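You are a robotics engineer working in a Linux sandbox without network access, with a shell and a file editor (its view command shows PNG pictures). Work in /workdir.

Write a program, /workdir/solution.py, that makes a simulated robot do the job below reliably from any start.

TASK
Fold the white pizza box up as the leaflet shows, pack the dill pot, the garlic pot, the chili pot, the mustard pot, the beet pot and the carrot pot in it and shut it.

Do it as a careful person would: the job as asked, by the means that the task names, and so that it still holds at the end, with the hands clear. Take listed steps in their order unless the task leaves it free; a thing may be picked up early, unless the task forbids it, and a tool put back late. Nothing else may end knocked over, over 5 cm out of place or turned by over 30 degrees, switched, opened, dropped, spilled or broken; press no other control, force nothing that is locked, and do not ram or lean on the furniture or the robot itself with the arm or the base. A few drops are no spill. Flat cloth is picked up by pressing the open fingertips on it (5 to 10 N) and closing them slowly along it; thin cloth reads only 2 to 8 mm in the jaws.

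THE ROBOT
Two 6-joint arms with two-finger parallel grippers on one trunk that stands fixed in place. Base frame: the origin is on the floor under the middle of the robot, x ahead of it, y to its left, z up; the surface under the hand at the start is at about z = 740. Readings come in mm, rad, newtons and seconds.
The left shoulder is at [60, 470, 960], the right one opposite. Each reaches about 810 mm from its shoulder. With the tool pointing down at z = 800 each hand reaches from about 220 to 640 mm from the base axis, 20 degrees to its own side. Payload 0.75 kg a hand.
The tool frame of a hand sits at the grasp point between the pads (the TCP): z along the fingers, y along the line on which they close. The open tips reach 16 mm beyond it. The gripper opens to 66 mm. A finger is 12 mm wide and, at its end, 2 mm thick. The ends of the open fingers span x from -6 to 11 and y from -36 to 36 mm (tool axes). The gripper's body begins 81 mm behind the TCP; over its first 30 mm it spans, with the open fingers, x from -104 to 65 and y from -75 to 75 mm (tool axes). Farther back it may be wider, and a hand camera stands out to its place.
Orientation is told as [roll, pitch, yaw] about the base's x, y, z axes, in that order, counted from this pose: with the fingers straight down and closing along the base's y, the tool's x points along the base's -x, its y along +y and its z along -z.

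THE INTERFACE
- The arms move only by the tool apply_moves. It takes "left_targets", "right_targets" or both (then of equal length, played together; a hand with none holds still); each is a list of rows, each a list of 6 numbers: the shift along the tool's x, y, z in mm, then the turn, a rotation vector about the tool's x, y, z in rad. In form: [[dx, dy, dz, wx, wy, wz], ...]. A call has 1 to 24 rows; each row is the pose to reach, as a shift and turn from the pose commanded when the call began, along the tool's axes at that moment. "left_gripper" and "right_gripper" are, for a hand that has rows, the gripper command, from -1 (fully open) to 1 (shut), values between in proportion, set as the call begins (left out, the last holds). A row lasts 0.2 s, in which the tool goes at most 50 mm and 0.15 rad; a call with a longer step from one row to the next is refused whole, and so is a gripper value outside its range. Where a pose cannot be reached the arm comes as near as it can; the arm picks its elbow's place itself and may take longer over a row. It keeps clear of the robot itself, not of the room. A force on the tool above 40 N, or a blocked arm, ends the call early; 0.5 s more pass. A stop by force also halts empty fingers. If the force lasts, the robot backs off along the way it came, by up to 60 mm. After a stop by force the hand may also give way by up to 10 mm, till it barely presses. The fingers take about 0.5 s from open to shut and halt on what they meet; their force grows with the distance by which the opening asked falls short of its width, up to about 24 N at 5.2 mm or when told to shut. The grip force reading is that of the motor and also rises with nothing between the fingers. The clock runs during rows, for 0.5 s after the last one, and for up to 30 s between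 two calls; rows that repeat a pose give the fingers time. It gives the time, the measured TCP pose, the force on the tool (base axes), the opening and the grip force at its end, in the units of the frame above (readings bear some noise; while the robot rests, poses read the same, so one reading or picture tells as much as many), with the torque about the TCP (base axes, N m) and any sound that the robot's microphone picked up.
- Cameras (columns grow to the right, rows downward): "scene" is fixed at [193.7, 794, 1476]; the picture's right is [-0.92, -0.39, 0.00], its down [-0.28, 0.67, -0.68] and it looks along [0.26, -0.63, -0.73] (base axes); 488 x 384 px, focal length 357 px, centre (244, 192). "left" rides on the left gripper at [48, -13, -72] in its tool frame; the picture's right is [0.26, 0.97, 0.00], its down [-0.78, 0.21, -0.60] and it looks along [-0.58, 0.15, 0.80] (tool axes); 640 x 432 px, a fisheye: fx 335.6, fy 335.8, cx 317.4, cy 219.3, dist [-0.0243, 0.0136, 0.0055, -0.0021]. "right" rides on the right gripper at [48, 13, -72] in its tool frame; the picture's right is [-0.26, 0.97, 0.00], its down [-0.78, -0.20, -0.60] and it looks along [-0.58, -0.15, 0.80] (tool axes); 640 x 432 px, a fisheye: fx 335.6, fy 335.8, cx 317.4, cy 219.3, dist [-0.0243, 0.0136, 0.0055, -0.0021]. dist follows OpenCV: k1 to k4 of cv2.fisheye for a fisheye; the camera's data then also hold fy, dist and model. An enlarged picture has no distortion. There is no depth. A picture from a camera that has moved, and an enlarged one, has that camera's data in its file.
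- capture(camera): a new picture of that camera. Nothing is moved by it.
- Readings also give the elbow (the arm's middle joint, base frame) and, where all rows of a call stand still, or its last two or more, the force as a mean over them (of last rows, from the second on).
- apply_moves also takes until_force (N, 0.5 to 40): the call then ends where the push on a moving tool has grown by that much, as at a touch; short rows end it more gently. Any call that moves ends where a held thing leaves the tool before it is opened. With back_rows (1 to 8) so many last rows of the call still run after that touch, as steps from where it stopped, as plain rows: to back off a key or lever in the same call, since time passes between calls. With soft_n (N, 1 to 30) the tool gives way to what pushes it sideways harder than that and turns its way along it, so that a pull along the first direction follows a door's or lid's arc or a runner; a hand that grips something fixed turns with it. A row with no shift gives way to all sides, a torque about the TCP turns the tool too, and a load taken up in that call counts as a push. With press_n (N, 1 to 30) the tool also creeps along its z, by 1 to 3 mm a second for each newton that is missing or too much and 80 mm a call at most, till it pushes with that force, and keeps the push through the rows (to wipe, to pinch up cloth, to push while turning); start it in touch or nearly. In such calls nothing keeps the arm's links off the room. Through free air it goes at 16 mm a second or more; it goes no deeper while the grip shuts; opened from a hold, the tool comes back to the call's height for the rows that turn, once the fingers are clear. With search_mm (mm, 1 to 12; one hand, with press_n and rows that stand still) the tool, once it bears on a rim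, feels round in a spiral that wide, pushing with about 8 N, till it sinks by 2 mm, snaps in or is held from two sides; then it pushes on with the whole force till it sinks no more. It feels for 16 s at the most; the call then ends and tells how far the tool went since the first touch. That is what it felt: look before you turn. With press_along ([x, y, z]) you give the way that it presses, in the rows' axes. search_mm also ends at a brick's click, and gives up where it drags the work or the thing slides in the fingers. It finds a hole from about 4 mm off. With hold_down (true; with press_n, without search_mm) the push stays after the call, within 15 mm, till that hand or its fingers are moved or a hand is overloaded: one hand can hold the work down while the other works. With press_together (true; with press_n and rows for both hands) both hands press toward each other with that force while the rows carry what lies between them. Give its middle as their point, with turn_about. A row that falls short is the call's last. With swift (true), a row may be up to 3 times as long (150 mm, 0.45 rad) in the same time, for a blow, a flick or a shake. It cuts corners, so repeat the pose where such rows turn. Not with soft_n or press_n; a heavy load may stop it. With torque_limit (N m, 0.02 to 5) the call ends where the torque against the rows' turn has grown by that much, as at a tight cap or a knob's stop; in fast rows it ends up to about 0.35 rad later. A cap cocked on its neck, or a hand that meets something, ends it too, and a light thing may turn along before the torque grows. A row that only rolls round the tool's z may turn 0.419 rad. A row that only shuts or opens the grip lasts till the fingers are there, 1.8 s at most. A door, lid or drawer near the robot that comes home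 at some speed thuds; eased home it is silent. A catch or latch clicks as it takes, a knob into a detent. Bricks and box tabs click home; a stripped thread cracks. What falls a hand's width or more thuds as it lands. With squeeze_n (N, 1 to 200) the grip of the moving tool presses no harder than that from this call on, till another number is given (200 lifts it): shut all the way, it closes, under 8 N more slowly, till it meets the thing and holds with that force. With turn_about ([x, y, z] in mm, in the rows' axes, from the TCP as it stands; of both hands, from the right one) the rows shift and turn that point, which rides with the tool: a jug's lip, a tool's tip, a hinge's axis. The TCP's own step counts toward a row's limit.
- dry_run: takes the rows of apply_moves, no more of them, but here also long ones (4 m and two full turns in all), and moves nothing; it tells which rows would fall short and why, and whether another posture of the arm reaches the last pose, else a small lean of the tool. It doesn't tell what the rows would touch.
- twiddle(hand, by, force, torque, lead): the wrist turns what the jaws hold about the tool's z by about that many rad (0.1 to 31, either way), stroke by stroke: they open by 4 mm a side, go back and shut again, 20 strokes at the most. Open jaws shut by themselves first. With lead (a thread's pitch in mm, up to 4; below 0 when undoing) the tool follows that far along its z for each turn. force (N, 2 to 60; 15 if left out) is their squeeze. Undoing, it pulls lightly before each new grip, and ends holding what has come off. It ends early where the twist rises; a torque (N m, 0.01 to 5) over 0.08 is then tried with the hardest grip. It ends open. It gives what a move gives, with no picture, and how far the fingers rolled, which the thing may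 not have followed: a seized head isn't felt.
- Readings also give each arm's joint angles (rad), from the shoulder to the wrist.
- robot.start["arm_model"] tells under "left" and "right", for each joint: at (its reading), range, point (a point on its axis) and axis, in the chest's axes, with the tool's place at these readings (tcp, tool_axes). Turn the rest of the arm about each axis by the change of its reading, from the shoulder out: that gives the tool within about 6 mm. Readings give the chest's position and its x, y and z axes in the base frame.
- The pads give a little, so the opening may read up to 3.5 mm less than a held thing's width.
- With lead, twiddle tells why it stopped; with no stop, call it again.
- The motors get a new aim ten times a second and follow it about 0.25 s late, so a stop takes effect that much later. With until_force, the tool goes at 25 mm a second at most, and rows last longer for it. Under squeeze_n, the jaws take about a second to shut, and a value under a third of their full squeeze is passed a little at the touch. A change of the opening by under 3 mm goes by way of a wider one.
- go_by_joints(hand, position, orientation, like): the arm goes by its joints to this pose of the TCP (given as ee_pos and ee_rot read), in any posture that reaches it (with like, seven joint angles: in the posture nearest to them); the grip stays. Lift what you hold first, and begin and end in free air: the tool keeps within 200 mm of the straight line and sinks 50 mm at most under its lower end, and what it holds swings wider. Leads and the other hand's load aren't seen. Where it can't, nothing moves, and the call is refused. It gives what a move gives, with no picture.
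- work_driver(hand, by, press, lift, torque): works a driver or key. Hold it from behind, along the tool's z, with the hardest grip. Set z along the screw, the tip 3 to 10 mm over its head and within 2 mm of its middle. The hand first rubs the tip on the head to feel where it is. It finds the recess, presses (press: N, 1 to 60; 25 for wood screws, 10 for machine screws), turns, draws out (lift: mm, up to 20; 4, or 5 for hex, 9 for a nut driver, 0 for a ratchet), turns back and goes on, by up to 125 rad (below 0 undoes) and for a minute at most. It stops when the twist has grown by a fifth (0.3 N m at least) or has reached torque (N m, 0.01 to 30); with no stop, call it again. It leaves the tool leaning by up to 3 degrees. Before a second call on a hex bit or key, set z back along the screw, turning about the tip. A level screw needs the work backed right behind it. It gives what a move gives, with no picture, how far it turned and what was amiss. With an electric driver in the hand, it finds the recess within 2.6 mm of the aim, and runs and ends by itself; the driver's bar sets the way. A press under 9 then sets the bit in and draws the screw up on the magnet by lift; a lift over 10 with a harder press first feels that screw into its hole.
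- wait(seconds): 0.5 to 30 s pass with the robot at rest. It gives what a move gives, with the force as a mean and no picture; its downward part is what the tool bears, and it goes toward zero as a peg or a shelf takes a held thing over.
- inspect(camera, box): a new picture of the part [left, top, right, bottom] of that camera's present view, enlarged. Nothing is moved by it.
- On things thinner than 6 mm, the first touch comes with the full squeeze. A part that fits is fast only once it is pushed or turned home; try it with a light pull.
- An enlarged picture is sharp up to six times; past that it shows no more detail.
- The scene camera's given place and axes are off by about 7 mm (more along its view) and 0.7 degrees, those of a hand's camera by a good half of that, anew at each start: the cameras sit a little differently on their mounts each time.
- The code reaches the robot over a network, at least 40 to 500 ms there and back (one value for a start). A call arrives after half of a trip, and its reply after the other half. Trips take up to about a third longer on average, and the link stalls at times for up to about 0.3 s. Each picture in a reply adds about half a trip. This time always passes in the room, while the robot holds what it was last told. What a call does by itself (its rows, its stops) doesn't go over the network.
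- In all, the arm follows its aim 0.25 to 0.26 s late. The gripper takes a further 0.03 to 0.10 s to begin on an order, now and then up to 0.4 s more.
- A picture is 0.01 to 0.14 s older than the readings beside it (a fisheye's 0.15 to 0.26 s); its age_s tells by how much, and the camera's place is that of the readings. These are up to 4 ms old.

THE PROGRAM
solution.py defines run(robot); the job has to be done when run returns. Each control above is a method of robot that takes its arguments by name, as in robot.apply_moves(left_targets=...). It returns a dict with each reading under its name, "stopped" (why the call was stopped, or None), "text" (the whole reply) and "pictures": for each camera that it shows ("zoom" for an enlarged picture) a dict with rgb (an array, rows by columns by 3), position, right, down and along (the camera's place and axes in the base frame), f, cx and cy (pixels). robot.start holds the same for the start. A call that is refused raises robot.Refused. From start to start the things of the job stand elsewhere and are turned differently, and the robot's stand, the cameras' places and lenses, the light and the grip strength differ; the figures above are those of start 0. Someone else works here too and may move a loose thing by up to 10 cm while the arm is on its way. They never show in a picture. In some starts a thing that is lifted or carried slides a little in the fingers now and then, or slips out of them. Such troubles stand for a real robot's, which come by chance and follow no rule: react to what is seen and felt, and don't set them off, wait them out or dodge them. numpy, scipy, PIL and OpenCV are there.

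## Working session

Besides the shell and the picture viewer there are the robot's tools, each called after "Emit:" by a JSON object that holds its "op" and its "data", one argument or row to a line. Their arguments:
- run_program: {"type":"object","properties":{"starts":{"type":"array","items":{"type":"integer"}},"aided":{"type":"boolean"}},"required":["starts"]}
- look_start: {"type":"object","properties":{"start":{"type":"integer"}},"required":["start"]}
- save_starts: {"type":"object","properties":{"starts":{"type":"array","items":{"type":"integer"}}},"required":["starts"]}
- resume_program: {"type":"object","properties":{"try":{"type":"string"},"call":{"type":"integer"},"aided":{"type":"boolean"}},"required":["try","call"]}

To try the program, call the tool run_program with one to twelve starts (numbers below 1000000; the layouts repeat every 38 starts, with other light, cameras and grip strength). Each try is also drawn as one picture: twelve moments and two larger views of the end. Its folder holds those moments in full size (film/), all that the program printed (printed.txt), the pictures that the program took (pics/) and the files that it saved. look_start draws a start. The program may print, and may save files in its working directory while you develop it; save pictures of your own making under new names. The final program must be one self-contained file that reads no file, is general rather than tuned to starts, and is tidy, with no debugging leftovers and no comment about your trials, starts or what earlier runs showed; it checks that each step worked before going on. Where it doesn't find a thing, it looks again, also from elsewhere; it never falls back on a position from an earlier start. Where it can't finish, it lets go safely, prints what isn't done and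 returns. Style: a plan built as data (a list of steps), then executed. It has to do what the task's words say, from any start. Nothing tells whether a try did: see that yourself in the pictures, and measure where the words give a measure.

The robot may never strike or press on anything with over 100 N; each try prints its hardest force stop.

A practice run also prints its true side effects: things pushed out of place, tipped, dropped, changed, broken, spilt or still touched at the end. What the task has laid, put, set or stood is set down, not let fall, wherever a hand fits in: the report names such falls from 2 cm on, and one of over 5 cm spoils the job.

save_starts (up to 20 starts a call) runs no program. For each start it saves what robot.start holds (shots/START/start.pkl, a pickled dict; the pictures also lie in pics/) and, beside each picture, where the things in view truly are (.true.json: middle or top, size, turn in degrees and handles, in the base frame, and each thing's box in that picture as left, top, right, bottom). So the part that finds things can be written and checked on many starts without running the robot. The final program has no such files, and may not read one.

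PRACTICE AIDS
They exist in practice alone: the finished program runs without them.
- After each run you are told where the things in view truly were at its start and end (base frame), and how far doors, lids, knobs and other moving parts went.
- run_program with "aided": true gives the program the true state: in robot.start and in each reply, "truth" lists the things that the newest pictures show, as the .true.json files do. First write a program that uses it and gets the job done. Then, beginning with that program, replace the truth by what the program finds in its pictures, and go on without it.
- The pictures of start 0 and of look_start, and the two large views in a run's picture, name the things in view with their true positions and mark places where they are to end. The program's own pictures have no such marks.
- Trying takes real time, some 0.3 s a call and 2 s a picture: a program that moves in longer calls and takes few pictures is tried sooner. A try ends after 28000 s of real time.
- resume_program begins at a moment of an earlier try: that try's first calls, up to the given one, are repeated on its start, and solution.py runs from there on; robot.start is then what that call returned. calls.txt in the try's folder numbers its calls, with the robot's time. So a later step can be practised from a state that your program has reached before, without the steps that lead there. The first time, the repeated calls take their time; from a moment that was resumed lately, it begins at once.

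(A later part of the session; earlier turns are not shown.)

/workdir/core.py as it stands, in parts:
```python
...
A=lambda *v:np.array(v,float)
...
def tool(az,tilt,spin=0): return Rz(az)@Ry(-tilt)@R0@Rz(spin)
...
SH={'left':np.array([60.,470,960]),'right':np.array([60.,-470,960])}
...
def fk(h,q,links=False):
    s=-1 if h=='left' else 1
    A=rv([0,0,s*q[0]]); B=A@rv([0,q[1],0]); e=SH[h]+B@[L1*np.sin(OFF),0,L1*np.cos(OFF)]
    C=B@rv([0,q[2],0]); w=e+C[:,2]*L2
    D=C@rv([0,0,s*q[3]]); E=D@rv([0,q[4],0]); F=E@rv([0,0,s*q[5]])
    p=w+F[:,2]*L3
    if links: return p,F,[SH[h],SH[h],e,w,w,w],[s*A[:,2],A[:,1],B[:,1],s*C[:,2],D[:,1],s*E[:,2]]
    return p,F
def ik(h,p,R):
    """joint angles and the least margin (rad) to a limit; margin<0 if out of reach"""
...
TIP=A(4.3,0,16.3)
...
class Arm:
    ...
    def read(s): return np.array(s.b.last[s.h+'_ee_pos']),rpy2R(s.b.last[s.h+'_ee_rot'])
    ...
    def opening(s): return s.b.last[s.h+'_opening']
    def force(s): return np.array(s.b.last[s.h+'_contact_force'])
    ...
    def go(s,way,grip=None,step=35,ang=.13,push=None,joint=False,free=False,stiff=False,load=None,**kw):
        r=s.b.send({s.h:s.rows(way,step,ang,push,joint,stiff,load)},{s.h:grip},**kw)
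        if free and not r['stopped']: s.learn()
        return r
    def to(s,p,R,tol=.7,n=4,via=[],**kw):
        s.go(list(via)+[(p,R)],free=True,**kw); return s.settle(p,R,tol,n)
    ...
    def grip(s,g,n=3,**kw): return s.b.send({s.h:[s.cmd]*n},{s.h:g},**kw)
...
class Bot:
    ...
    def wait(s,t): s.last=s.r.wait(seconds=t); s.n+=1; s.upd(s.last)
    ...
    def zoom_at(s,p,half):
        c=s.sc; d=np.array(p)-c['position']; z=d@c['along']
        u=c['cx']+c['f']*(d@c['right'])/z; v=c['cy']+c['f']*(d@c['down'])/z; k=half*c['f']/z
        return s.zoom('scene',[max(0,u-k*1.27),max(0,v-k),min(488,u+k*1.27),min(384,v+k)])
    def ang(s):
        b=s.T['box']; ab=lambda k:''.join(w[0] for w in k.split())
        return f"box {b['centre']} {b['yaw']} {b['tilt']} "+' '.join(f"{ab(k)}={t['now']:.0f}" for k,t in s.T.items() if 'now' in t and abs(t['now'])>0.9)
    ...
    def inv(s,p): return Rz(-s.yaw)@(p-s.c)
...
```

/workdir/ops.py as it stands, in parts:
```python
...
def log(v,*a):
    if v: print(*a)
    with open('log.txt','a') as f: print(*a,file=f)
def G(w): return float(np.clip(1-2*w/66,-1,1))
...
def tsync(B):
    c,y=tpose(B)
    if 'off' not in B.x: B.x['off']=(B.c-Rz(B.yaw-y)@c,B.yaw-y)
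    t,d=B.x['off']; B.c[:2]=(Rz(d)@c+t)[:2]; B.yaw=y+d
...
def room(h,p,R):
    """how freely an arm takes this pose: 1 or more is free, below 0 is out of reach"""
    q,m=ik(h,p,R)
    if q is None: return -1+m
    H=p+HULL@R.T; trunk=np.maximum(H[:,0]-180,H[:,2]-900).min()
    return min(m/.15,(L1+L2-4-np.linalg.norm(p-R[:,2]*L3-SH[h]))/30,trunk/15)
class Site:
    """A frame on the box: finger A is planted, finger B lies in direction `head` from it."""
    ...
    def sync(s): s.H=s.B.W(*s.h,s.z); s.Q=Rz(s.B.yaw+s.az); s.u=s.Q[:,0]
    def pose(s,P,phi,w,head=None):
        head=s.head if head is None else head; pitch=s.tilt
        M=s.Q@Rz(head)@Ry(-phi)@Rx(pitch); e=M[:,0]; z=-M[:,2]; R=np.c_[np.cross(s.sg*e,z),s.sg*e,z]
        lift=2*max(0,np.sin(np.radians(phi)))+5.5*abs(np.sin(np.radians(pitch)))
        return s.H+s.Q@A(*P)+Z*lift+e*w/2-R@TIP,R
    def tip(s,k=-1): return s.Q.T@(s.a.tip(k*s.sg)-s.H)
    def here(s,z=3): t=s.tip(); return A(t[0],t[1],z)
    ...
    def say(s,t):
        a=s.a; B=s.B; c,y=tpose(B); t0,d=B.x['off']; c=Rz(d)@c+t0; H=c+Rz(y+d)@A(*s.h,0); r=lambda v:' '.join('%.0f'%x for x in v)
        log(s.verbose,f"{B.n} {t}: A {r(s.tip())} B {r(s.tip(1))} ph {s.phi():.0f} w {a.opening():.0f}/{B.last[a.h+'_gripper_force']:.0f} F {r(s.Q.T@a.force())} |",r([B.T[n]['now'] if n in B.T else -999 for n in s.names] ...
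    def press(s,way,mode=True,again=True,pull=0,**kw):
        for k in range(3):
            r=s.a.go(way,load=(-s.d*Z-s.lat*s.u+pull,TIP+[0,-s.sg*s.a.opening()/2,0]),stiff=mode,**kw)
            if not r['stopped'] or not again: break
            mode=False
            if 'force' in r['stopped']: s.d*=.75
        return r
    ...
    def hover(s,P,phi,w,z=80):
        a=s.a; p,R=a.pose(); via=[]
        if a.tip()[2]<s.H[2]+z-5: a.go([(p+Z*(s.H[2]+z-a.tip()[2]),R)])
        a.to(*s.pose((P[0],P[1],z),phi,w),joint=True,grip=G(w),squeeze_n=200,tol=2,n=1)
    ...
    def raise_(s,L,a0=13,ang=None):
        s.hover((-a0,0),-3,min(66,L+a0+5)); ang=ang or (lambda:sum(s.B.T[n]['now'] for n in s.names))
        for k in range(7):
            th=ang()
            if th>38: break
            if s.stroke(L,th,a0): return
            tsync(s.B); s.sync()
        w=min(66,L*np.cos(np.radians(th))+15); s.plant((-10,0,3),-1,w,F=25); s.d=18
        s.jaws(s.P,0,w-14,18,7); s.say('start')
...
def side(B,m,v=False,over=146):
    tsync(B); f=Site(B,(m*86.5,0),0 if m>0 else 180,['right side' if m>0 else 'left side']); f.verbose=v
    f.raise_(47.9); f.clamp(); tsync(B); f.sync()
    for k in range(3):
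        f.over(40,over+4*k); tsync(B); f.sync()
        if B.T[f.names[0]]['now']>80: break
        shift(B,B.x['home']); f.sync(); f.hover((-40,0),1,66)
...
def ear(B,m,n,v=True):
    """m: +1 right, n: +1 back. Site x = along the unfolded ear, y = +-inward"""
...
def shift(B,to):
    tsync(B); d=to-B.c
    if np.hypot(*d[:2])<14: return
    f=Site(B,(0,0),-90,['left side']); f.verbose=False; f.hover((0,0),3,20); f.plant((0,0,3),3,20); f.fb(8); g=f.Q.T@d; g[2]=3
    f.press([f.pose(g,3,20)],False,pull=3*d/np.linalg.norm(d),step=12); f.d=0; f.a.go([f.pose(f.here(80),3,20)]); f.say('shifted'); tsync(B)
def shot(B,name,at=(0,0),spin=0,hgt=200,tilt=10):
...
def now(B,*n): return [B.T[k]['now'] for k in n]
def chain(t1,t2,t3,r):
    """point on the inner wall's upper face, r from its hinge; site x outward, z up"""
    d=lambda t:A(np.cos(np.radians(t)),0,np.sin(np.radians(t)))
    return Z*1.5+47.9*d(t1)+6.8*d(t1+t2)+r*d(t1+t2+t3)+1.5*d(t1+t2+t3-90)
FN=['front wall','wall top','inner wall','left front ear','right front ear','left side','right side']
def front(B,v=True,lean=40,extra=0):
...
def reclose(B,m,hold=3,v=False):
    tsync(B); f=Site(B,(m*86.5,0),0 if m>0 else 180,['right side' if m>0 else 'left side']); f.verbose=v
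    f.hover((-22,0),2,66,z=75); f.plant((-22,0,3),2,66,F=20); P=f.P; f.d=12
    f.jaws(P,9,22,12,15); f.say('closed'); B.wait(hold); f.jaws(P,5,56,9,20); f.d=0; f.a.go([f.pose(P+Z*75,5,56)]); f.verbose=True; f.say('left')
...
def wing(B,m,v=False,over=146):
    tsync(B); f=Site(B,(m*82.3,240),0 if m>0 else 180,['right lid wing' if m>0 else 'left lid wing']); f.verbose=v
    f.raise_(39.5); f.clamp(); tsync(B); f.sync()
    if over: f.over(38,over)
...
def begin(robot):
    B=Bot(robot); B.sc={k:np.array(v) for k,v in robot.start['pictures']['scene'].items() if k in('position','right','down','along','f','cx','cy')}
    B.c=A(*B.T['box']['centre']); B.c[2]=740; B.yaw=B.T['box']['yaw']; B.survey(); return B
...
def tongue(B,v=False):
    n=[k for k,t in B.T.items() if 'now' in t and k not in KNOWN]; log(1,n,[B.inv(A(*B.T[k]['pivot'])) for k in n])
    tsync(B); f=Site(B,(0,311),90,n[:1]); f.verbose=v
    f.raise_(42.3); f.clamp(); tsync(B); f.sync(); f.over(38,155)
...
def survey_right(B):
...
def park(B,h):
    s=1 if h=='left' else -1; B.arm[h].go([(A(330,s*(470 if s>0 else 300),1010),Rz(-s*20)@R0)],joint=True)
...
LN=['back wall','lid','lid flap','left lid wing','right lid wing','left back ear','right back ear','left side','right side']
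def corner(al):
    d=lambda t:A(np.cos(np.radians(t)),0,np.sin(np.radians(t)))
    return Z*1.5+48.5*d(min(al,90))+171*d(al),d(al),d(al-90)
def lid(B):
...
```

```bash
cd /workdir && cat >> ops.py <<'E'
def shut_front(B): return B.T['inner wall']['now']+B.T['wall top']['now']>165 and B.T['front wall']['now']>84
def top_pose(f,y=-55,x=-16,z=50,tilt=50):
    t=f.H+f.Q@A(x,y,z); az=np.degrees(np.arctan2(*(t-SH['right'])[1::-1])); n=f.B.yaw+90; az=np.clip(az,n-30,n+30)
    R=tool(az,tilt,-90); return t-R@TIP,R
def roll5(B,r=32,y=30,drag=True):
    tsync(B); f=Site(B,(y,-91.7),-90,FN,keys=(((10,0,80),5,46,0),((-60,0,20),0,46,0))); a=f.a; t1,t2,t3=now(B,*FN[:3]); w=47
    P=chain(t1,t2,t3,r); f.hover(P+A(8,0,0),4,w,z=P[2]+25); a.to(*f.pose(P+A(4,0,2),4,w)); f.say('ready')
    for x,z in ((P[0]-9,P[2]-5),(-2,61),(-12,58),(-22,56),(-31,54),(-35,50),(-35,44)):
        a.go([f.pose((x,0,z),4,w)],step=4); f.say('roll')
    for x,ww,z,d in ((-35,39,37,4),(-34,35,30,7),(-31,31,24,9),(-27,26,20,9),(-22,21,17,9),(-18,15,16,8),(-13,10,16,6)):
        f.d=d; f.press([f.pose((x,0,z),0,ww)]*2,'track',grip=G(ww)); f.say('pinch')
        if f.tip()[2]>z+16: break
    a.grip(1,3); f.say('full'); B.wait(4); f.say('full'); P=f.here(f.tip()[2])
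    if drag:
        for z in (11,6): f.d=14; f.press([f.pose((P[0],0,z),0,9)],'track',step=2); f.say('drag')
        f.d=0; P=f.here(f.tip()[2]); f.press([f.pose(P,0,9)],'track')
    B.zoom_at(f.H,110)
    if not shut_front(B) or B.T['wall top']['now']<82:
        a.grip(1,2,squeeze_n=7); f.say('light'); b=B.R; tsync(B); f.sync(); p,R=top_pose(f,-85); log(1,'room',room('right',p,R),B.inv(p))
        b.go([(p+A(0,-70,110),R)],joint=True,grip=1,squeeze_n=200); b.to(p+Z*14,R,via=[(p+A(0,-25,40),R)],step=20); log(1,'right tip',f.Q.T@(b.tip()-f.H)); b.go([(p+Z*3,R)],step=3)
        for d in (10,20,28):
            b.go([(p,R)],load=(-d*Z,TIP),stiff=True); f.say('top'); log(1,'   right',f.Q.T@(b.tip()-f.H),b.force())
        B.zoom_at(f.H,130)
        for ww in (9,11,13): a.grip(G(ww),3); f.say('ease')
        b.go([(p+Z*20,R),(p+A(0,-70,110),R)]); f.say('right off'); park(B,'right')
    P=f.here(f.tip()[2]); f.d=0; a.go([f.pose(P-A(10,0,-2),0,30)]*3,grip=G(30),squeeze_n=200); f.say('open')
    if not shut_front(B): a.go([f.pose(P-A(45,0,-4),0,66)]*3,grip=-1); P=P-A(35,0,0)
    a.go([f.pose(P+A(-10,0,80),0,a.opening())]); f.say('off')
    return shut_front(B)
E
python - <<'E'
s=open('/workdir/ops.py').read()
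s=s.replace("""            tsync(s.B); s.sync()
        w=min(66,L*np.cos""","""            tsync(s.B); s.sync()
        w=min(66,L*np.cos""")
open('/workdir/ops.py','w').write(s)
E
cat > v/chk.py <<'E'
import sys; sys.path.insert(0,'/workdir')
from ops import *
import ops
ops.log=lambda v,*a:print(*a)
class FB:
    W=Bot.W; inv=Bot.inv
    def __init__(s,c,y): s.c=A(*c,740); s.yaw=y; s.arm={'left':None,'right':None}
for c,yaw in (((390,150),-11),((390,150),0),((390,170),12),((410,230),-5)):
    B=FB(c,yaw); print(c,yaw)
    f=Site(B,(30,-91.7),-90,FN,keys=(((10,0,80),5,46,0),((-60,0,20),0,46,0))); p,R=top_pose(f,-85); print(' top',room('right',p,R),room('right',p+A(0,-70,110),R))
    f=Site(B,(0,91.6),90,LN,keys=(((220,0,15),10,3,0),((126,0,190),35,3,0),((-120,0,60),25,50,0)))
    Bp=lambda P,phi,w:f.pose(P-w*A(np.cos(np.radians(phi)),0,np.sin(np.radians(phi))),phi,w)
    g=lambda al,phi:f.pose(corner(al)[0]+13*A(-np.sin(np.radians(phi)),0,np.cos(np.radians(phi)))-A(1,0,0),phi,2)
    def push(al,phi,out=0):
        C,d,n=corner(al); up=A(-np.sin(np.radians(phi)),0,np.cos(np.radians(phi))); e=A(up[2],0,-up[0])
        P=C-22*up+(1+out)*e if al<90+phi else C-22*d+(1.5+out)*n
        return Bp(P,phi,66)
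    print(' lift',A(*[room('left',*g(al,phi)) for al,phi in ((0,5),(8,10),(18,15),(30,22),(42,28),(55,35))]))
    p,R=push(30,-20,8); print(' behind',room('left',p-R[:,2]*65,R),room('left',p,R))
    print(' push',A(*[room('left',*push(t,np.interp(t,(30,80),(-20,0)))) for t in (45,60,75,90,100,110,122)]))
    print(' shut',A(*[room('left',*push(t,phi)) for t,phi in ((135,5),(145,10),(153,15),(160,15),(165,15),(170,12),(175,8),(180,5))]))
    t=B.W(-35,-25,3); az=np.degrees(np.arctan2(*(t-SH['right'])[1::-1]))
    print(' hold',A(*[max(room('right',t-R@TIP,R) for R in (tool(az,tilt,sp) for sp in (155,-155))) for tilt in range(15,41,3)]))
E
python v/chk.py
```

```text
(390, 150) -11
site front wall left -1 0 1.53
 top -2.17376771272136 -0.6172249915944439
site back wall left 1 0 2.58
 lift [3.7 4.3 5.1 6.2 5.9 5. ]
 behind 5.8723425175631805 5.863095732957349
 push [6.3 5.8 5.  4.2 3.9 3.6 3.2]
 shut [2.6 2.1 1.6 1.6 1.5 1.7 2.1 2.3]
 hold [-1.1 -0.1  0.4  0.8  1.   1.2  1.4  1.5  0.9]
(390, 150) 0
site front wall left -1 0 1.21
 top -1.3766501814299792 -0.60975405618683
site back wall left 1 0 2.18
 lift [3.1 3.9 5.  6.4 5.9 4.4]
 behind 6.32026299062728 4.9260711219338384
 push [5.5 6.3 5.7 4.5 4.1 3.6 3.2]
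 shut [2.4 1.7 1.1 1.  1.  1.2 1.6 1.9]
 hold [-0.7  0.2  0.6  0.9  1.2  1.4  1.5  1.5  0.8]
(390, 170) 12
site front wall left -1 0 1.45
 top 0.2022936063278169 0.28763654186027077
site back wall left 1 0 2.33
 lift [2.4 3.5 4.8 6.1 5.7 4.1]
 behind 5.380344519715399 4.160956504238279
 push [5.  5.9 6.6 5.2 4.6 4.1 3.6]
 shut [2.6 1.9 1.2 1.1 1.  1.3 1.7 2. ]
 hold [-1.2 -1.  -0.1  0.4  0.7  1.   1.1  1.3  1.2]
(410, 230) -5
site front wall left -1 0 2.81
 top -0.3349909006792397 0.2159821093109234
site back wall left 1 0 3.50
 lift [3.6 4.  4.8 5.8 6.7 5.5]
 behind 5.940080845398601 5.949180891623629
 push [6.3 6.4 5.8 5.2 4.9 4.6 4.4]
 shut [3.9 3.4 3.  2.9 2.9 3.1 3.4 3.6]
 hold [-1.8 -1.7 -1.6 -1.5 -1.4 -1.3 -1.2 -1.1 -1.1]
```

```bash
cd /workdir && cat >> ops.py <<'E'
BALLS=np.array([(3,0,5,9),(5,0,-20,19),(5,0,-50,30),(0,52,-96,26),(0,-52,-96,26),(0,0,-100,35),(52,0,-78,24),(-60,0,-108,34),(-105,0,-118,32),(0,0,-150,42),(0,0,-200,45)],float)
def balls(h,p,R):
    q,_=ik(h,p,R); out=np.c_[p+BALLS[:,:3]@R.T,BALLS[:,3]]
    if q is None: return out
    J=fk(h,q,True)[2]; return np.r_[out,[(*(J[3]+(J[2]-J[3])*u),42) for u in (.2,.4,.6,.8,1)]]
def gap(a,b): return (np.linalg.norm(a[:,None,:3]-b[None,:,:3],axis=2)-a[:,None,3]-b[None,:,3]).min()
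def top_pose(f,other,x=-16,z=50):
    best=[]; n=f.B.yaw+90; L=balls('left',*other)
    for X in (-60,-45,60):
        t=f.H+f.Q@A(x,X-f.h[0],z)
        for az in (-40,-25,-10,5,20):
            for tilt in (40,50,58):
                for spin in (-120,-90,-60,0,60,90,120):
                    R=tool(n+az,tilt,spin); p=t-R@TIP; m=min(room('right',p,R),room('right',p+A(0,-50,90),R)+.3); b=balls('right',p,R)
                    if m>0 and (b[1:,2]-b[1:,3]).min()>775: best.append((min(m,1)+min(gap(L,b),45)/30-abs(az)/200-abs(tilt-50)/100,m,gap(L,b),X,az,tilt,spin,p,R))
    best=max(best,key=lambda b:b[0]); log(1,'top',A(*best[1:7])); return best[7:]
E
python - <<'E'
s=open('/workdir/ops.py').read()
s=s.replace("p,R=top_pose(f,-85); log(1,'room',room('right',p,R),B.inv(p))","p,R=top_pose(f,a.pose())").replace("p+A(0,-70,110)","p+A(0,-50,90)")
open('/workdir/ops.py','w').write(s)
s=open('/workdir/v/chk.py').read()
s=s.replace("p,R=top_pose(f,-85); print(' top',room('right',p,R),room('right',p+A(0,-70,110),R))","p,R=top_pose(f,f.pose((-13,0,12),0,9)); continue").replace("((410,230),-5))","((410,230),-5),((410,250),-15),((420,250),20),((420,200),30),((400,100),-25))")
open('/workdir/v/chk.py','w').write(s)
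E
time python v/chk.py
```

```text
(390, 150) -11
site front wall left -1 0 1.53
top [  1.3  27.1 -60.  -25.   58.   90. ]
(390, 150) 0
site front wall left -1 0 1.21
top [  1.4  31.7 -60.  -40.   58.   60. ]
(390, 170) 12
site front wall left -1 0 1.45
top [  1.6  27.2 -60.  -25.   58.    0. ]
(410, 230) -5
site front wall left -1 0 2.81
top [  1.3  31.4 -60.  -40.   58.   90. ]
(410, 250) -15
site front wall left -1 0 3.66
top [  1.3  26.5 -60.  -25.   58.   60. ]
(420, 250) 20
site front wall left -1 0 2.29
top [  1.2  27.2 -60.  -25.   58.    0. ]
(420, 200) 30
site front wall left -1 0 1.19
top [  1.8  31.7 -60.  -40.   58.   60. ]
(400, 100) -25
site front wall left -1 10 1.59
top [  1.4   3.5 -60.  -10.   58.   90. ]
real	0m2.531s
user	0m2.660s
sys	0m0.124s
```

```bash
cd /workdir && cat > solution.py <<'E'
import sys,os; sys.path.insert(0,'/workdir')
from ops import *
import traceback
def run(robot):
    S=int(os.getcwd().split('start')[-1])
    out=open('out.txt','w'); sys.stdout=out
    try: job(robot,S)
    except Exception: traceback.print_exc(file=out)
    out.flush(); sys.stdout=sys.__stdout__
def job(robot,S):
    B=begin(robot); a=B.L; tsync(B); park(B,'left'); survey_right(B); H=B.c.copy(); H[0]=np.clip(H[0],405,425); B.x['home']=H
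    full=S in (15,53,3,33)
    shift(B,H); side(B,-1); shift(B,H); side(B,1); shot(B,'sides')
    for m,n in ((1,-1),(-1,-1),(1,1),(-1,1))[0 if full else 2:]: shift(B,H); ear(B,m,n,False)
    print(B.ang()); shot(B,'ears')
    if full: shift(B,H); front(B,False,40,{15:0,53:0,3:3,33:-2}[S]); print(B.ang())
    for k in range(2):
        for m,n in ((-1,'left side'),(1,'right side')):
            if B.T[n]['now']<79.5: reclose(B,m)
        if not full: break
        shift(B,H+A(0,-25,0)); shot(B,'front',(0,-60)); print(B.ang())
        ok=roll5(B,drag=S!=3); shot(B,'rolled',(0,-60)); print(B.ang())
        if ok: break
    else: return
    B.x['home']=H=A(400,165,H[2]); shift(B,H); shot(B,'lid',(0,260),90); print(B.ang())
    wing(B,1); shift(B,H); wing(B,-1); shift(B,H); tongue(B); shot(B,'lid2',(0,260),90); print(B.ang())
    shift(B,A(390,150,H[2])); shot(B,'lid3',(0,200),90); lid(B); shot(B,'shut'); B.wait(20); B.zoom_at(B.c+Z*50,150); print(B.ang())
E
```

```text
(no output)
```

Emit:
{"op": "run_program", "data": {
  "starts": [15,53,3,33,24,23],
  "aided": true
}}

```text
start 15: the program ran to its end; ended at 1295 s after 844 calls; force stops 1, the hardest at 40 N; side effects: tb box inner is still touched; picture: runs/051_start15/film.png
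truly, at the start (base frame, mm): white pizza box middle [395.0, 236.0, 741.0], turned -11.0 degrees; dill pot middle [514.0, -20.0, 752.0], turned -24.0 degrees; white pizza box inside top [396.0, 237.0, 743.0], turned -11.0 degrees; garlic pot middle [583.0, -192.0, 752.0], turned -119.0 degrees; chili pot middle [393.0, -92.0, 752.0], turned 168.0 degrees; mustard pot middle [468.0, -202.0, 752.0], turned -83.0 degrees; beet pot middle [368.0, -21.0, 752.0], turned 66.0 degrees; carrot pot middle [496.0, -120.0, 752.0], turned 120.0 degrees; white pizza box front wall middle [374.0, 122.0, 741.0], turned to -0.0 degrees (shut 90.0, open 0.0); white pizza box wall top middle [369.0, 95.0, 741.0], turned to -0.0 degrees (shut 90.0, open 0.0); white pizza box left side middle [286.0, 256.0, 741.0], turned to 0.0 degrees (shut 90.0, open 0.0); white pizza box left front ear middle [265.0, 140.0, 741.0], turned to -0.0 degrees (shut 90.0, open 0.0); white pizza box inner wall middle [364.0, 68.0, 741.0], turned to 0.0 degrees (shut 90.0, open 0.0); white pizza box right side middle [504.0, 215.0, 741.0], turned to 0.0 degrees (shut 90.0, open 0.0); white pizza box right front ear middle [482.0, 100.0, 741.0], turned to -0.0 degrees (shut 90.0, open 0.0); white pizza box back wall middle [416.0, 349.0, 741.0], turned to -0.0 degrees (shut 90.0, open 0.0)
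truly, at the end (base frame, mm): white pizza box middle [419.0, 302.0, 741.0], turned -7.0 degrees; dill pot middle [514.0, -20.0, 752.0], turned -24.0 degrees; garlic pot middle [583.0, -192.0, 752.0], turned -119.0 degrees; chili pot middle [393.0, -92.0, 752.0], turned 168.0 degrees; mustard pot middle [468.0, -202.0, 752.0], turned -83.0 degrees; beet pot middle [368.0, -21.0, 752.0], turned 66.0 degrees; carrot pot middle [496.0, -120.0, 752.0], turned 120.0 degrees; white pizza box wall top middle [403.0, 176.0, 779.0], turned to 6.2 degrees (shut 90.0, open 0.0); white pizza box front wall middle [405.0, 195.0, 759.0], turned to 46.8 degrees (shut 90.0, open 0.0); white pizza box inner wall middle [403.0, 180.0, 805.0], turned to 49.7 degrees (shut 90.0, open 0.0); white pizza box right front ear middle [469.0, 202.0, 770.0], turned to 81.0 degrees (shut 90.0, open 0.0); white pizza box left front ear middle [345.0, 217.0, 771.0], turned to 78.4 degrees (shut 90.0, open 0.0); white pizza box right side middle [509.0, 290.0, 765.0], turned to 79.6 degrees (shut 90.0, open 0.0); white pizza box left side middle [329.0, 314.0, 765.0], turned to 78.8 degrees (shut 90.0, open 0.0); wiper cage middle [340.0, -290.0, 768.0], turned -70.0 degrees; white pizza box right back ear middle [495.0, 385.0, 770.0], turned to 82.7 degrees (shut 90.0, open 0.0)
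truly, parts that move: white pizza box front wall turns from 90 (shut) to 0 (open) degrees: -0 at the start, -1.2 to 92.8 on the way, 46.8 at the end; white pizza box wall top turns from 90 (shut) to 0 (open) degrees: -0 at the start, -0.4 to 16.9 on the way, 6.2 at the end; white pizza box left side turns from 90 (shut) to 0 (open) degrees: 0 at the start, 0 to 138.6 on the way, 78.8 at the end; white pizza box left front ear turns from 90 (shut) to 0 (open) degrees: -0 at the start, -8.5 to 132.5 on the way, 78.4 at the end; white pizza box inner wall turns from 90 (shut) to 0 (open) degrees: 0 at the start, -0.1 to 126.4 on the way, 49.7 at the end; white pizza box right side turns from 90 (shut) to 0 (open) degrees: 0 at the start, 0 to 135.5 on the way, 79.6 at the end; white pizza box right front ear turns from 90 (shut) to 0 (open) degrees: -0 at the start, -2.3 to 136.7 on the way, 81 at the end; white pizza box back wall turns from 90 (shut) to 0 (open) degrees: -0 at the start, -0.4 to 0.4 on the way, 0 at the end

start 53: the program ran to its end; ended at 1458 s after 969 calls; force stops 3, the hardest at 42 N; side effects: none; picture: runs/051_start53/film.png
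truly, at the start (base frame, mm): white pizza box middle [395.0, 235.0, 741.0], turned -11.0 degrees; dill pot middle [514.0, -20.0, 752.0], turned -24.0 degrees; white pizza box inside top [396.0, 237.0, 743.0], turned -11.0 degrees; garlic pot middle [583.0, -192.0, 752.0], turned -119.0 degrees; chili pot middle [393.0, -92.0, 752.0], turned 168.0 degrees; mustard pot middle [468.0, -202.0, 752.0], turned -83.0 degrees; beet pot middle [368.0, -21.0, 752.0], turned 66.0 degrees; carrot pot middle [496.0, -120.0, 752.0], turned 120.0 degrees; white pizza box left front ear middle [265.0, 140.0, 741.0], turned to -0.0 degrees (shut 90.0, open 0.0); white pizza box front wall middle [374.0, 122.0, 741.0], turned to -0.0 degrees (shut 90.0, open 0.0); white pizza box left side middle [287.0, 256.0, 741.0], turned to 0.0 degrees (shut 90.0, open 0.0); white pizza box wall top middle [369.0, 95.0, 741.0], turned to -0.0 degrees (shut 90.0, open 0.0); white pizza box inner wall middle [364.0, 68.0, 741.0], turned to 0.0 degrees (shut 90.0, open 0.0); wiper cage middle [340.0, -290.0, 768.0], turned -70.0 degrees; white pizza box right front ear middle [483.0, 100.0, 741.0], turned to -0.0 degrees (shut 90.0, open 0.0); white pizza box right side middle [504.0, 215.0, 741.0], turned to 0.0 degrees (shut 90.0, open 0.0)
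truly, at the end (base frame, mm): white pizza box middle [388.0, 159.0, 741.0], turned 18.0 degrees; dill pot middle [514.0, -20.0, 752.0], turned -24.0 degrees; white pizza box inside top [388.0, 160.0, 743.0], turned 18.0 degrees; garlic pot middle [583.0, -192.0, 752.0], turned -119.0 degrees; chili pot middle [393.0, -92.0, 752.0], turned 168.0 degrees; mustard pot middle [468.0, -202.0, 752.0], turned -83.0 degrees; beet pot middle [368.0, -21.0, 752.0], turned 66.0 degrees; carrot pot middle [496.0, -120.0, 752.0], turned 120.0 degrees; white pizza box left lid wing middle [222.0, 346.0, 742.0], turned to 0.7 degrees (shut 90.0, open 0.0); white pizza box lid middle [319.0, 374.0, 741.0], turned to -0.0 degrees (shut 90.0, open 0.0); white pizza box left back ear middle [303.0, 228.0, 766.0], turned to 82.7 degrees (shut 90.0, open 0.0); white pizza box lid flap middle [287.0, 475.0, 742.0], turned to 0.5 degrees (shut 90.0, open 0.0); white pizza box back wall middle [353.0, 269.0, 741.0], turned to 0.0 degrees (shut 90.0, open 0.0); white pizza box right lid wing middle [414.0, 408.0, 746.0], turned to 15.4 degrees (shut 90.0, open 0.0); white pizza box right back ear middle [417.0, 267.0, 766.0], turned to 76.7 degrees (shut 90.0, open 0.0); white pizza box left side middle [306.0, 132.0, 766.0], turned to 89.7 degrees (shut 90.0, open 0.0)
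truly, parts that move: white pizza box left front ear turns from 90 (shut) to 0 (open) degrees: -0 at the start, -10 to 132.1 on the way, 89.6 at the end; white pizza box front wall turns from 90 (shut) to 0 (open) degrees: -0 at the start, -1.2 to 90.6 on the way, 89.4 at the end; white pizza box left side turns from 90 (shut) to 0 (open) degrees: 0 at the start, 0 to 139.3 on the way, 89.7 at the end; white pizza box wall top turns from 90 (shut) to 0 (open) degrees: -0 at the start, -1.2 to 95.1 on the way, 92.8 at the end; white pizza box inner wall turns from 90 (shut) to 0 (open) degrees: 0 at the start, -0.2 to 135 on the way, 86.4 at the end; white pizza box right front ear turns from 90 (shut) to 0 (open) degrees: -0 at the start, -6.8 to 134.3 on the way, 89.6 at the end; white pizza box right side turns from 90 (shut) to 0 (open) degrees: 0 at the start, 0 to 137.8 on the way, 89.7 at the end; white pizza box left back ear turns from 90 (shut) to 0 (open) degrees: 0 at the start, -9.9 to 141.2 on the way, 82.7 at the end

start 3: the program ran to its end; ended at 1943 s after 1221 calls; force stops 4, the hardest at 57 N; side effects: none; picture: runs/051_start3/film.png
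truly, at the start (base frame, mm): white pizza box middle [389.0, 238.0, 741.0], turned -17.0 degrees; dill pot middle [342.0, -158.0, 752.0], turned 105.0 degrees; white pizza box inside top [389.0, 239.0, 743.0], turned -17.0 degrees; garlic pot middle [525.0, -147.0, 752.0], turned 70.0 degrees; chili pot middle [346.0, -62.0, 752.0], turned -174.0 degrees; mustard pot middle [291.0, 14.0, 752.0], turned 156.0 degrees; beet pot middle [491.0, -23.0, 752.0], turned 28.0 degrees; carrot pot middle [493.0, -231.0, 752.0], turned -162.0 degrees; wiper cage middle [340.0, -290.0, 768.0], turned -70.0 degrees; spouted bowl middle [499.0, -360.0, 773.0], turned -90.0 degrees; cone sieve middle [330.0, -415.0, 769.0], turned -90.0 degrees; white pizza box inner wall middle [340.0, 75.0, 741.0], turned to 0.0 degrees (shut 90.0, open 0.0); white pizza box wall top middle [347.0, 101.0, 741.0], turned to -0.0 degrees (shut 90.0, open 0.0); white pizza box left front ear middle [249.0, 157.0, 741.0], turned to -0.0 degrees (shut 90.0, open 0.0); white pizza box front wall middle [355.0, 127.0, 741.0], turned to -0.0 degrees (shut 90.0, open 0.0); white pizza box right front ear middle [461.0, 93.0, 741.0], turned to -0.0 degrees (shut 90.0, open 0.0)
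truly, at the end (base frame, mm): white pizza box middle [344.0, 42.0, 741.0], turned -21.0 degrees; garlic pot middle [525.0, -147.0, 752.0], turned 70.0 degrees; chili pot middle [339.0, -80.0, 752.0], turned -174.0 degrees; mustard pot middle [265.0, -51.0, 752.0], turned 154.0 degrees; beet pot middle [491.0, -23.0, 752.0], turned 28.0 degrees; carrot pot middle [493.0, -231.0, 752.0], turned -162.0 degrees; white pizza box left back ear middle [322.0, 148.0, 766.0], turned to 84.2 degrees (shut 90.0, open 0.0); white pizza box back wall middle [386.0, 147.0, 753.0], turned to 27.4 degrees (shut 90.0, open 0.0); white pizza box right back ear middle [433.0, 104.0, 766.0], turned to 84.8 degrees (shut 90.0, open 0.0); white pizza box left side middle [264.0, 74.0, 766.0], turned to 89.1 degrees (shut 90.0, open 0.0); white pizza box right side middle [425.0, 10.0, 766.0], turned to 89.1 degrees (shut 90.0, open 0.0); white pizza box lid middle [422.0, 239.0, 801.0], turned to -1.5 degrees (shut 90.0, open 0.0); white pizza box left lid wing middle [343.0, 265.0, 820.0], turned to 88.2 degrees (shut 90.0, open 0.0); white pizza box inner wall middle [313.0, -37.0, 766.0], turned to 91.2 degrees (shut 90.0, open 0.0); white pizza box wall top middle [312.0, -41.0, 790.0], turned to 87.9 degrees (shut 90.0, open 0.0); white pizza box left front ear middle [258.0, -19.0, 766.0], turned to 89.6 degrees (shut 90.0, open 0.0)
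truly, parts that move: white pizza box inner wall turns from 90 (shut) to 0 (open) degrees: 0 at the start, -0.5 to 143.8 on the way, 91.2 at the end; white pizza box wall top turns from 90 (shut) to 0 (open) degrees: -0 at the start, -0.5 to 90.6 on the way, 87.9 at the end; white pizza box left front ear turns from 90 (shut) to 0 (open) degrees: -0 at the start, -10.3 to 137.8 on the way, 89.6 at the end; white pizza box front wall turns from 90 (shut) to 0 (open) degrees: -0 at the start, -0.3 to 99.3 on the way, 89.4 at the end; white pizza box right front ear turns from 90 (shut) to 0 (open) degrees: -0 at the start, -5.1 to 137.4 on the way, 89.6 at the end; white pizza box left side turns from 90 (shut) to 0 (open) degrees: 0 at the start, 0 to 139.5 on the way, 89.1 at the end; white pizza box left back ear turns from 90 (shut) to 0 (open) degrees: 0 at the start, -10.3 to 141.3 on the way, 84.2 at the end; white pizza box back wall turns from 90 (shut) to 0 (open) degrees: -0 at the start, -0.6 to 75.3 on the way, 27.4 at the end

start 33: the program ran to its end; ended at 2165 s after 1259 calls; force stops 12, the hardest at 52 N; side effects: none; picture: runs/051_start33/film.png
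truly, at the start (base frame, mm): white pizza box middle [432.0, 262.0, 741.0], turned -2.0 degrees; dill pot middle [441.0, -144.0, 752.0], turned 175.0 degrees; white pizza box inside top [432.0, 264.0, 743.0], turned -2.0 degrees; garlic pot middle [340.0, 16.0, 752.0], turned 70.0 degrees; chili pot middle [420.0, -68.0, 752.0], turned 143.0 degrees; mustard pot middle [342.0, -75.0, 752.0], turned 89.0 degrees; beet pot middle [600.0, -180.0, 752.0], turned 146.0 degrees; carrot pot middle [559.0, 17.0, 752.0], turned 8.0 degrees; wiper cage middle [340.0, -290.0, 768.0], turned -70.0 degrees; white pizza box left front ear middle [318.0, 148.0, 741.0], turned to -0.0 degrees (shut 90.0, open 0.0); white pizza box left side middle [321.0, 265.0, 741.0], turned to 0.0 degrees (shut 90.0, open 0.0); white pizza box front wall middle [428.0, 146.0, 741.0], turned to -0.0 degrees (shut 90.0, open 0.0); white pizza box wall top middle [428.0, 119.0, 741.0], turned to -0.0 degrees (shut 90.0, open 0.0); white pizza box inner wall middle [427.0, 92.0, 741.0], turned to 0.0 degrees (shut 90.0, open 0.0); white pizza box left back ear middle [325.0, 380.0, 741.0], turned to 0.0 degrees (shut 90.0, open 0.0); white pizza box back wall middle [435.0, 378.0, 741.0], turned to -0.0 degrees (shut 90.0, open 0.0)
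truly, at the end (base frame, mm): white pizza box middle [386.0, 74.0, 741.0], turned -4.0 degrees; dill pot middle [441.0, -144.0, 752.0], turned 175.0 degrees; chili pot middle [420.0, -68.0, 752.0], turned 143.0 degrees; mustard pot middle [342.0, -78.0, 752.0], turned 90.0 degrees; beet pot middle [600.0, -180.0, 752.0], turned 146.0 degrees; carrot pot middle [559.0, 17.0, 752.0], turned 8.0 degrees; white pizza box left back ear middle [332.0, 168.0, 766.0], turned to 85.2 degrees (shut 90.0, open 0.0); white pizza box back wall middle [393.0, 185.0, 756.0], turned to 36.3 degrees (shut 90.0, open 0.0); white pizza box left side middle [299.0, 80.0, 766.0], turned to 89.1 degrees (shut 90.0, open 0.0); white pizza box right back ear middle [452.0, 161.0, 766.0], turned to 84.5 degrees (shut 90.0, open 0.0); white pizza box right side middle [473.0, 69.0, 766.0], turned to 89.1 degrees (shut 90.0, open 0.0); white pizza box lid middle [398.0, 265.0, 832.0], turned to 9.0 degrees (shut 90.0, open 0.0); white pizza box left lid wing middle [314.0, 260.0, 847.0], turned to 84.7 degrees (shut 90.0, open 0.0); white pizza box wall top middle [380.0, -14.0, 790.0], turned to 88.9 degrees (shut 90.0, open 0.0); white pizza box inner wall middle [381.0, -10.0, 766.0], turned to 90.3 degrees (shut 90.0, open 0.0); white pizza box front wall middle [380.0, -17.0, 766.0], turned to 89.4 degrees (shut 90.0, open 0.0)
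truly, parts that move: white pizza box left front ear turns from 90 (shut) to 0 (open) degrees: -0 at the start, -4.5 to 131.6 on the way, 89.6 at the end; white pizza box left side turns from 90 (shut) to 0 (open) degrees: 0 at the start, 0 to 136.7 on the way, 89.1 at the end; white pizza box front wall turns from 90 (shut) to 0 (open) degrees: -0 at the start, -2.2 to 94.3 on the way, 89.4 at the end; white pizza box wall top turns from 90 (shut) to 0 (open) degrees: -0 at the start, -0.9 to 91.3 on the way, 88.9 at the end; white pizza box inner wall turns from 90 (shut) to 0 (open) degrees: 0 at the start, -0.3 to 135.1 on the way, 90.3 at the end; white pizza box left back ear turns from 90 (shut) to 0 (open) degrees: 0 at the start, -4.5 to 142.5 on the way, 85.2 at the end; white pizza box back wall turns from 90 (shut) to 0 (open) degrees: -0 at the start, -0.7 to 90.5 on the way, 36.3 at the end; white pizza box right side turns from 90 (shut) to 0 (open) degrees: 0 at the start, -0.2 to 134.9 on the way, 89.1 at the end

start 24: the program ran to its end; ended at 1334 s after 787 calls; force stops 4, the hardest at 47 N; side effects: none; picture: runs/051_start24/film.png
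truly, at the start (base frame, mm): white pizza box middle [409.0, 153.0, 741.0], turned -5.0 degrees; dill pot middle [384.0, -178.0, 752.0], turned -151.0 degrees; white pizza box inside top [409.0, 154.0, 743.0], turned -5.0 degrees; garlic pot middle [568.0, -189.0, 752.0], turned 145.0 degrees; chili pot middle [477.0, -186.0, 752.0], turned 147.0 degrees; mustard pot middle [558.0, -44.0, 752.0], turned -89.0 degrees; beet pot middle [306.0, -224.0, 752.0], turned 48.0 degrees; carrot pot middle [480.0, -110.0, 752.0], turned 164.0 degrees; wiper cage middle [390.0, -340.0, 768.0], turned -70.0 degrees; spouted bowl middle [549.0, -410.0, 773.0], turned -90.0 degrees; cone sieve middle [380.0, -465.0, 769.0], turned -90.0 degrees; white pizza box front wall middle [399.0, 37.0, 741.0], turned to -0.0 degrees (shut 90.0, open 0.0); white pizza box left front ear middle [288.0, 46.0, 741.0], turned to -0.0 degrees (shut 90.0, open 0.0); white pizza box wall top middle [396.0, 10.0, 741.0], turned to -0.0 degrees (shut 90.0, open 0.0); white pizza box inner wall middle [394.0, -17.0, 741.0], turned to 0.0 degrees (shut 90.0, open 0.0); white pizza box left side middle [299.0, 163.0, 741.0], turned to 0.0 degrees (shut 90.0, open 0.0)
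truly, at the end (base frame, mm): white pizza box middle [386.0, 146.0, 741.0], turned 4.0 degrees; dill pot middle [384.0, -178.0, 752.0], turned -151.0 degrees; white pizza box inside top [386.0, 147.0, 743.0], turned 4.0 degrees; garlic pot middle [568.0, -189.0, 752.0], turned 145.0 degrees; chili pot middle [477.0, -186.0, 752.0], turned 147.0 degrees; mustard pot middle [558.0, -44.0, 752.0], turned -89.0 degrees; beet pot middle [306.0, -224.0, 752.0], turned 48.0 degrees; carrot pot middle [480.0, -110.0, 752.0], turned 164.0 degrees; white pizza box left side middle [297.0, 140.0, 765.0], turned to 81.6 degrees (shut 90.0, open 0.0); white pizza box front wall middle [394.0, 30.0, 742.0], turned to 0.1 degrees (shut 90.0, open 0.0); white pizza box left front ear middle [304.0, 23.0, 765.0], turned to -0.1 degrees (shut 90.0, open 0.0); white pizza box left back ear middle [317.0, 233.0, 769.0], turned to 82.8 degrees (shut 90.0, open 0.0); white pizza box right side middle [477.0, 152.0, 765.0], turned to 80.1 degrees (shut 90.0, open 0.0); white pizza box wall top middle [396.0, 3.0, 742.0], turned to -0.0 degrees (shut 90.0, open 0.0); white pizza box back wall middle [379.0, 261.0, 744.0], turned to 6.7 degrees (shut 90.0, open 0.0); white pizza box right front ear middle [485.0, 35.0, 765.0], turned to -0.5 degrees (shut 90.0, open 0.0)
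truly, parts that move: white pizza box front wall turns from 90 (shut) to 0 (open) degrees: -0 at the start, -0 to 1 on the way, 0.1 at the end; white pizza box left front ear turns from 90 (shut) to 0 (open) degrees: -0 at the start, -8.5 to -0 on the way, -0.1 at the end; white pizza box wall top turns from 90 (shut) to 0 (open) degrees: -0 at the start, -0.1 to -0 on the way, -0 at the end; white pizza box inner wall turns from 90 (shut) to 0 (open) degrees: 0 at the start, -0.1 to 0 on the way, -0 at the end; white pizza box left side turns from 90 (shut) to 0 (open) degrees: 0 at the start, 0 to 138.6 on the way, 81.6 at the end; white pizza box left back ear turns from 90 (shut) to 0 (open) degrees: 0 at the start, -8.5 to 140.4 on the way, 82.8 at the end; white pizza box back wall turns from 90 (shut) to 0 (open) degrees: -0 at the start, -0.2 to 6.7 on the way, 6.7 at the end; white pizza box right side turns from 90 (shut) to 0 (open) degrees: 0 at the start, 0 to 136.2 on the way, 80.1 at the end

start 23: the program ran to its end; ended at 1426 s after 827 calls; force stops 3, the hardest at 46 N; side effects: none; picture: runs/051_start23/film.png
truly, at the start (base frame, mm): white pizza box middle [423.0, 140.0, 741.0], turned -11.0 degrees; dill pot middle [322.0, -63.0, 752.0], turned -135.0 degrees; white pizza box inside top [424.0, 142.0, 743.0], turned -11.0 degrees; garlic pot middle [350.0, -148.0, 752.0], turned -88.0 degrees; chili pot middle [380.0, -221.0, 752.0], turned 51.0 degrees; mustard pot middle [459.0, -126.0, 752.0], turned -56.0 degrees; beet pot middle [673.0, -158.0, 752.0], turned 165.0 degrees; carrot pot middle [642.0, -73.0, 752.0], turned 121.0 degrees; wiper cage middle [390.0, -340.0, 768.0], turned -70.0 degrees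; white pizza box left side middle [315.0, 162.0, 741.0], turned to 0.0 degrees (shut 90.0, open 0.0); white pizza box left front ear middle [292.0, 47.0, 741.0], turned to -0.0 degrees (shut 90.0, open 0.0); white pizza box front wall middle [401.0, 26.0, 741.0], turned to -0.0 degrees (shut 90.0, open 0.0); white pizza box wall top middle [395.0, 0.0, 741.0], turned to -0.0 degrees (shut 90.0, open 0.0); white pizza box left back ear middle [338.0, 275.0, 741.0], turned to 0.0 degrees (shut 90.0, open 0.0); white pizza box inner wall middle [390.0, -27.0, 741.0], turned to 0.0 degrees (shut 90.0, open 0.0); white pizza box back wall middle [446.0, 254.0, 741.0], turned to -0.0 degrees (shut 90.0, open 0.0)
truly, at the end (base frame, mm): white pizza box middle [394.0, 156.0, 741.0], turned 10.0 degrees; dill pot middle [318.0, -83.0, 752.0], turned -143.0 degrees; white pizza box inside top [394.0, 158.0, 743.0], turned 10.0 degrees; garlic pot middle [350.0, -148.0, 752.0], turned -88.0 degrees; chili pot middle [380.0, -221.0, 752.0], turned 51.0 degrees; mustard pot middle [459.0, -126.0, 752.0], turned -56.0 degrees; beet pot middle [673.0, -158.0, 752.0], turned 165.0 degrees; carrot pot middle [642.0, -73.0, 752.0], turned 121.0 degrees; white pizza box left side middle [306.0, 141.0, 765.0], turned to 82.0 degrees (shut 90.0, open 0.0); white pizza box left front ear middle [325.0, 26.0, 765.0], turned to 0.0 degrees (shut 90.0, open 0.0); white pizza box left back ear middle [317.0, 236.0, 769.0], turned to 82.3 degrees (shut 90.0, open 0.0); white pizza box front wall middle [414.0, 42.0, 742.0], turned to 0.1 degrees (shut 90.0, open 0.0); white pizza box right side middle [483.0, 171.0, 765.0], turned to 81.0 degrees (shut 90.0, open 0.0); white pizza box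 wall top middle [418.0, 15.0, 742.0], turned to -0.0 degrees (shut 90.0, open 0.0); white pizza box back wall middle [375.0, 270.0, 744.0], turned to 6.6 degrees (shut 90.0, open 0.0); white pizza box right back ear middle [442.0, 257.0, 769.0], turned to 82.6 degrees (shut 90.0, open 0.0)
truly, parts that move: white pizza box left side turns from 90 (shut) to 0 (open) degrees: 0 at the start, 0 to 139.2 on the way, 82 at the end; white pizza box left front ear turns from 90 (shut) to 0 (open) degrees: -0 at the start, -9.8 to 0.1 on the way, 0 at the end; white pizza box front wall turns from 90 (shut) to 0 (open) degrees: -0 at the start, -0 to 1 on the way, 0.1 at the end; white pizza box wall top turns from 90 (shut) to 0 (open) degrees: -0 at the start, -0.1 to -0 on the way, -0 at the end; white pizza box left back ear turns from 90 (shut) to 0 (open) degrees: 0 at the start, -9.8 to 139.8 on the way, 82.3 at the end; white pizza box inner wall turns from 90 (shut) to 0 (open) degrees: 0 at the start, -0.1 to 0 on the way, -0 at the end; white pizza box back wall turns from 90 (shut) to 0 (open) degrees: -0 at the start, -0.3 to 6.6 on the way, 6.6 at the end; white pizza box right side turns from 90 (shut) to 0 (open) degrees: 0 at the start, 0 to 137.5 on the way, 81 at the end
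```

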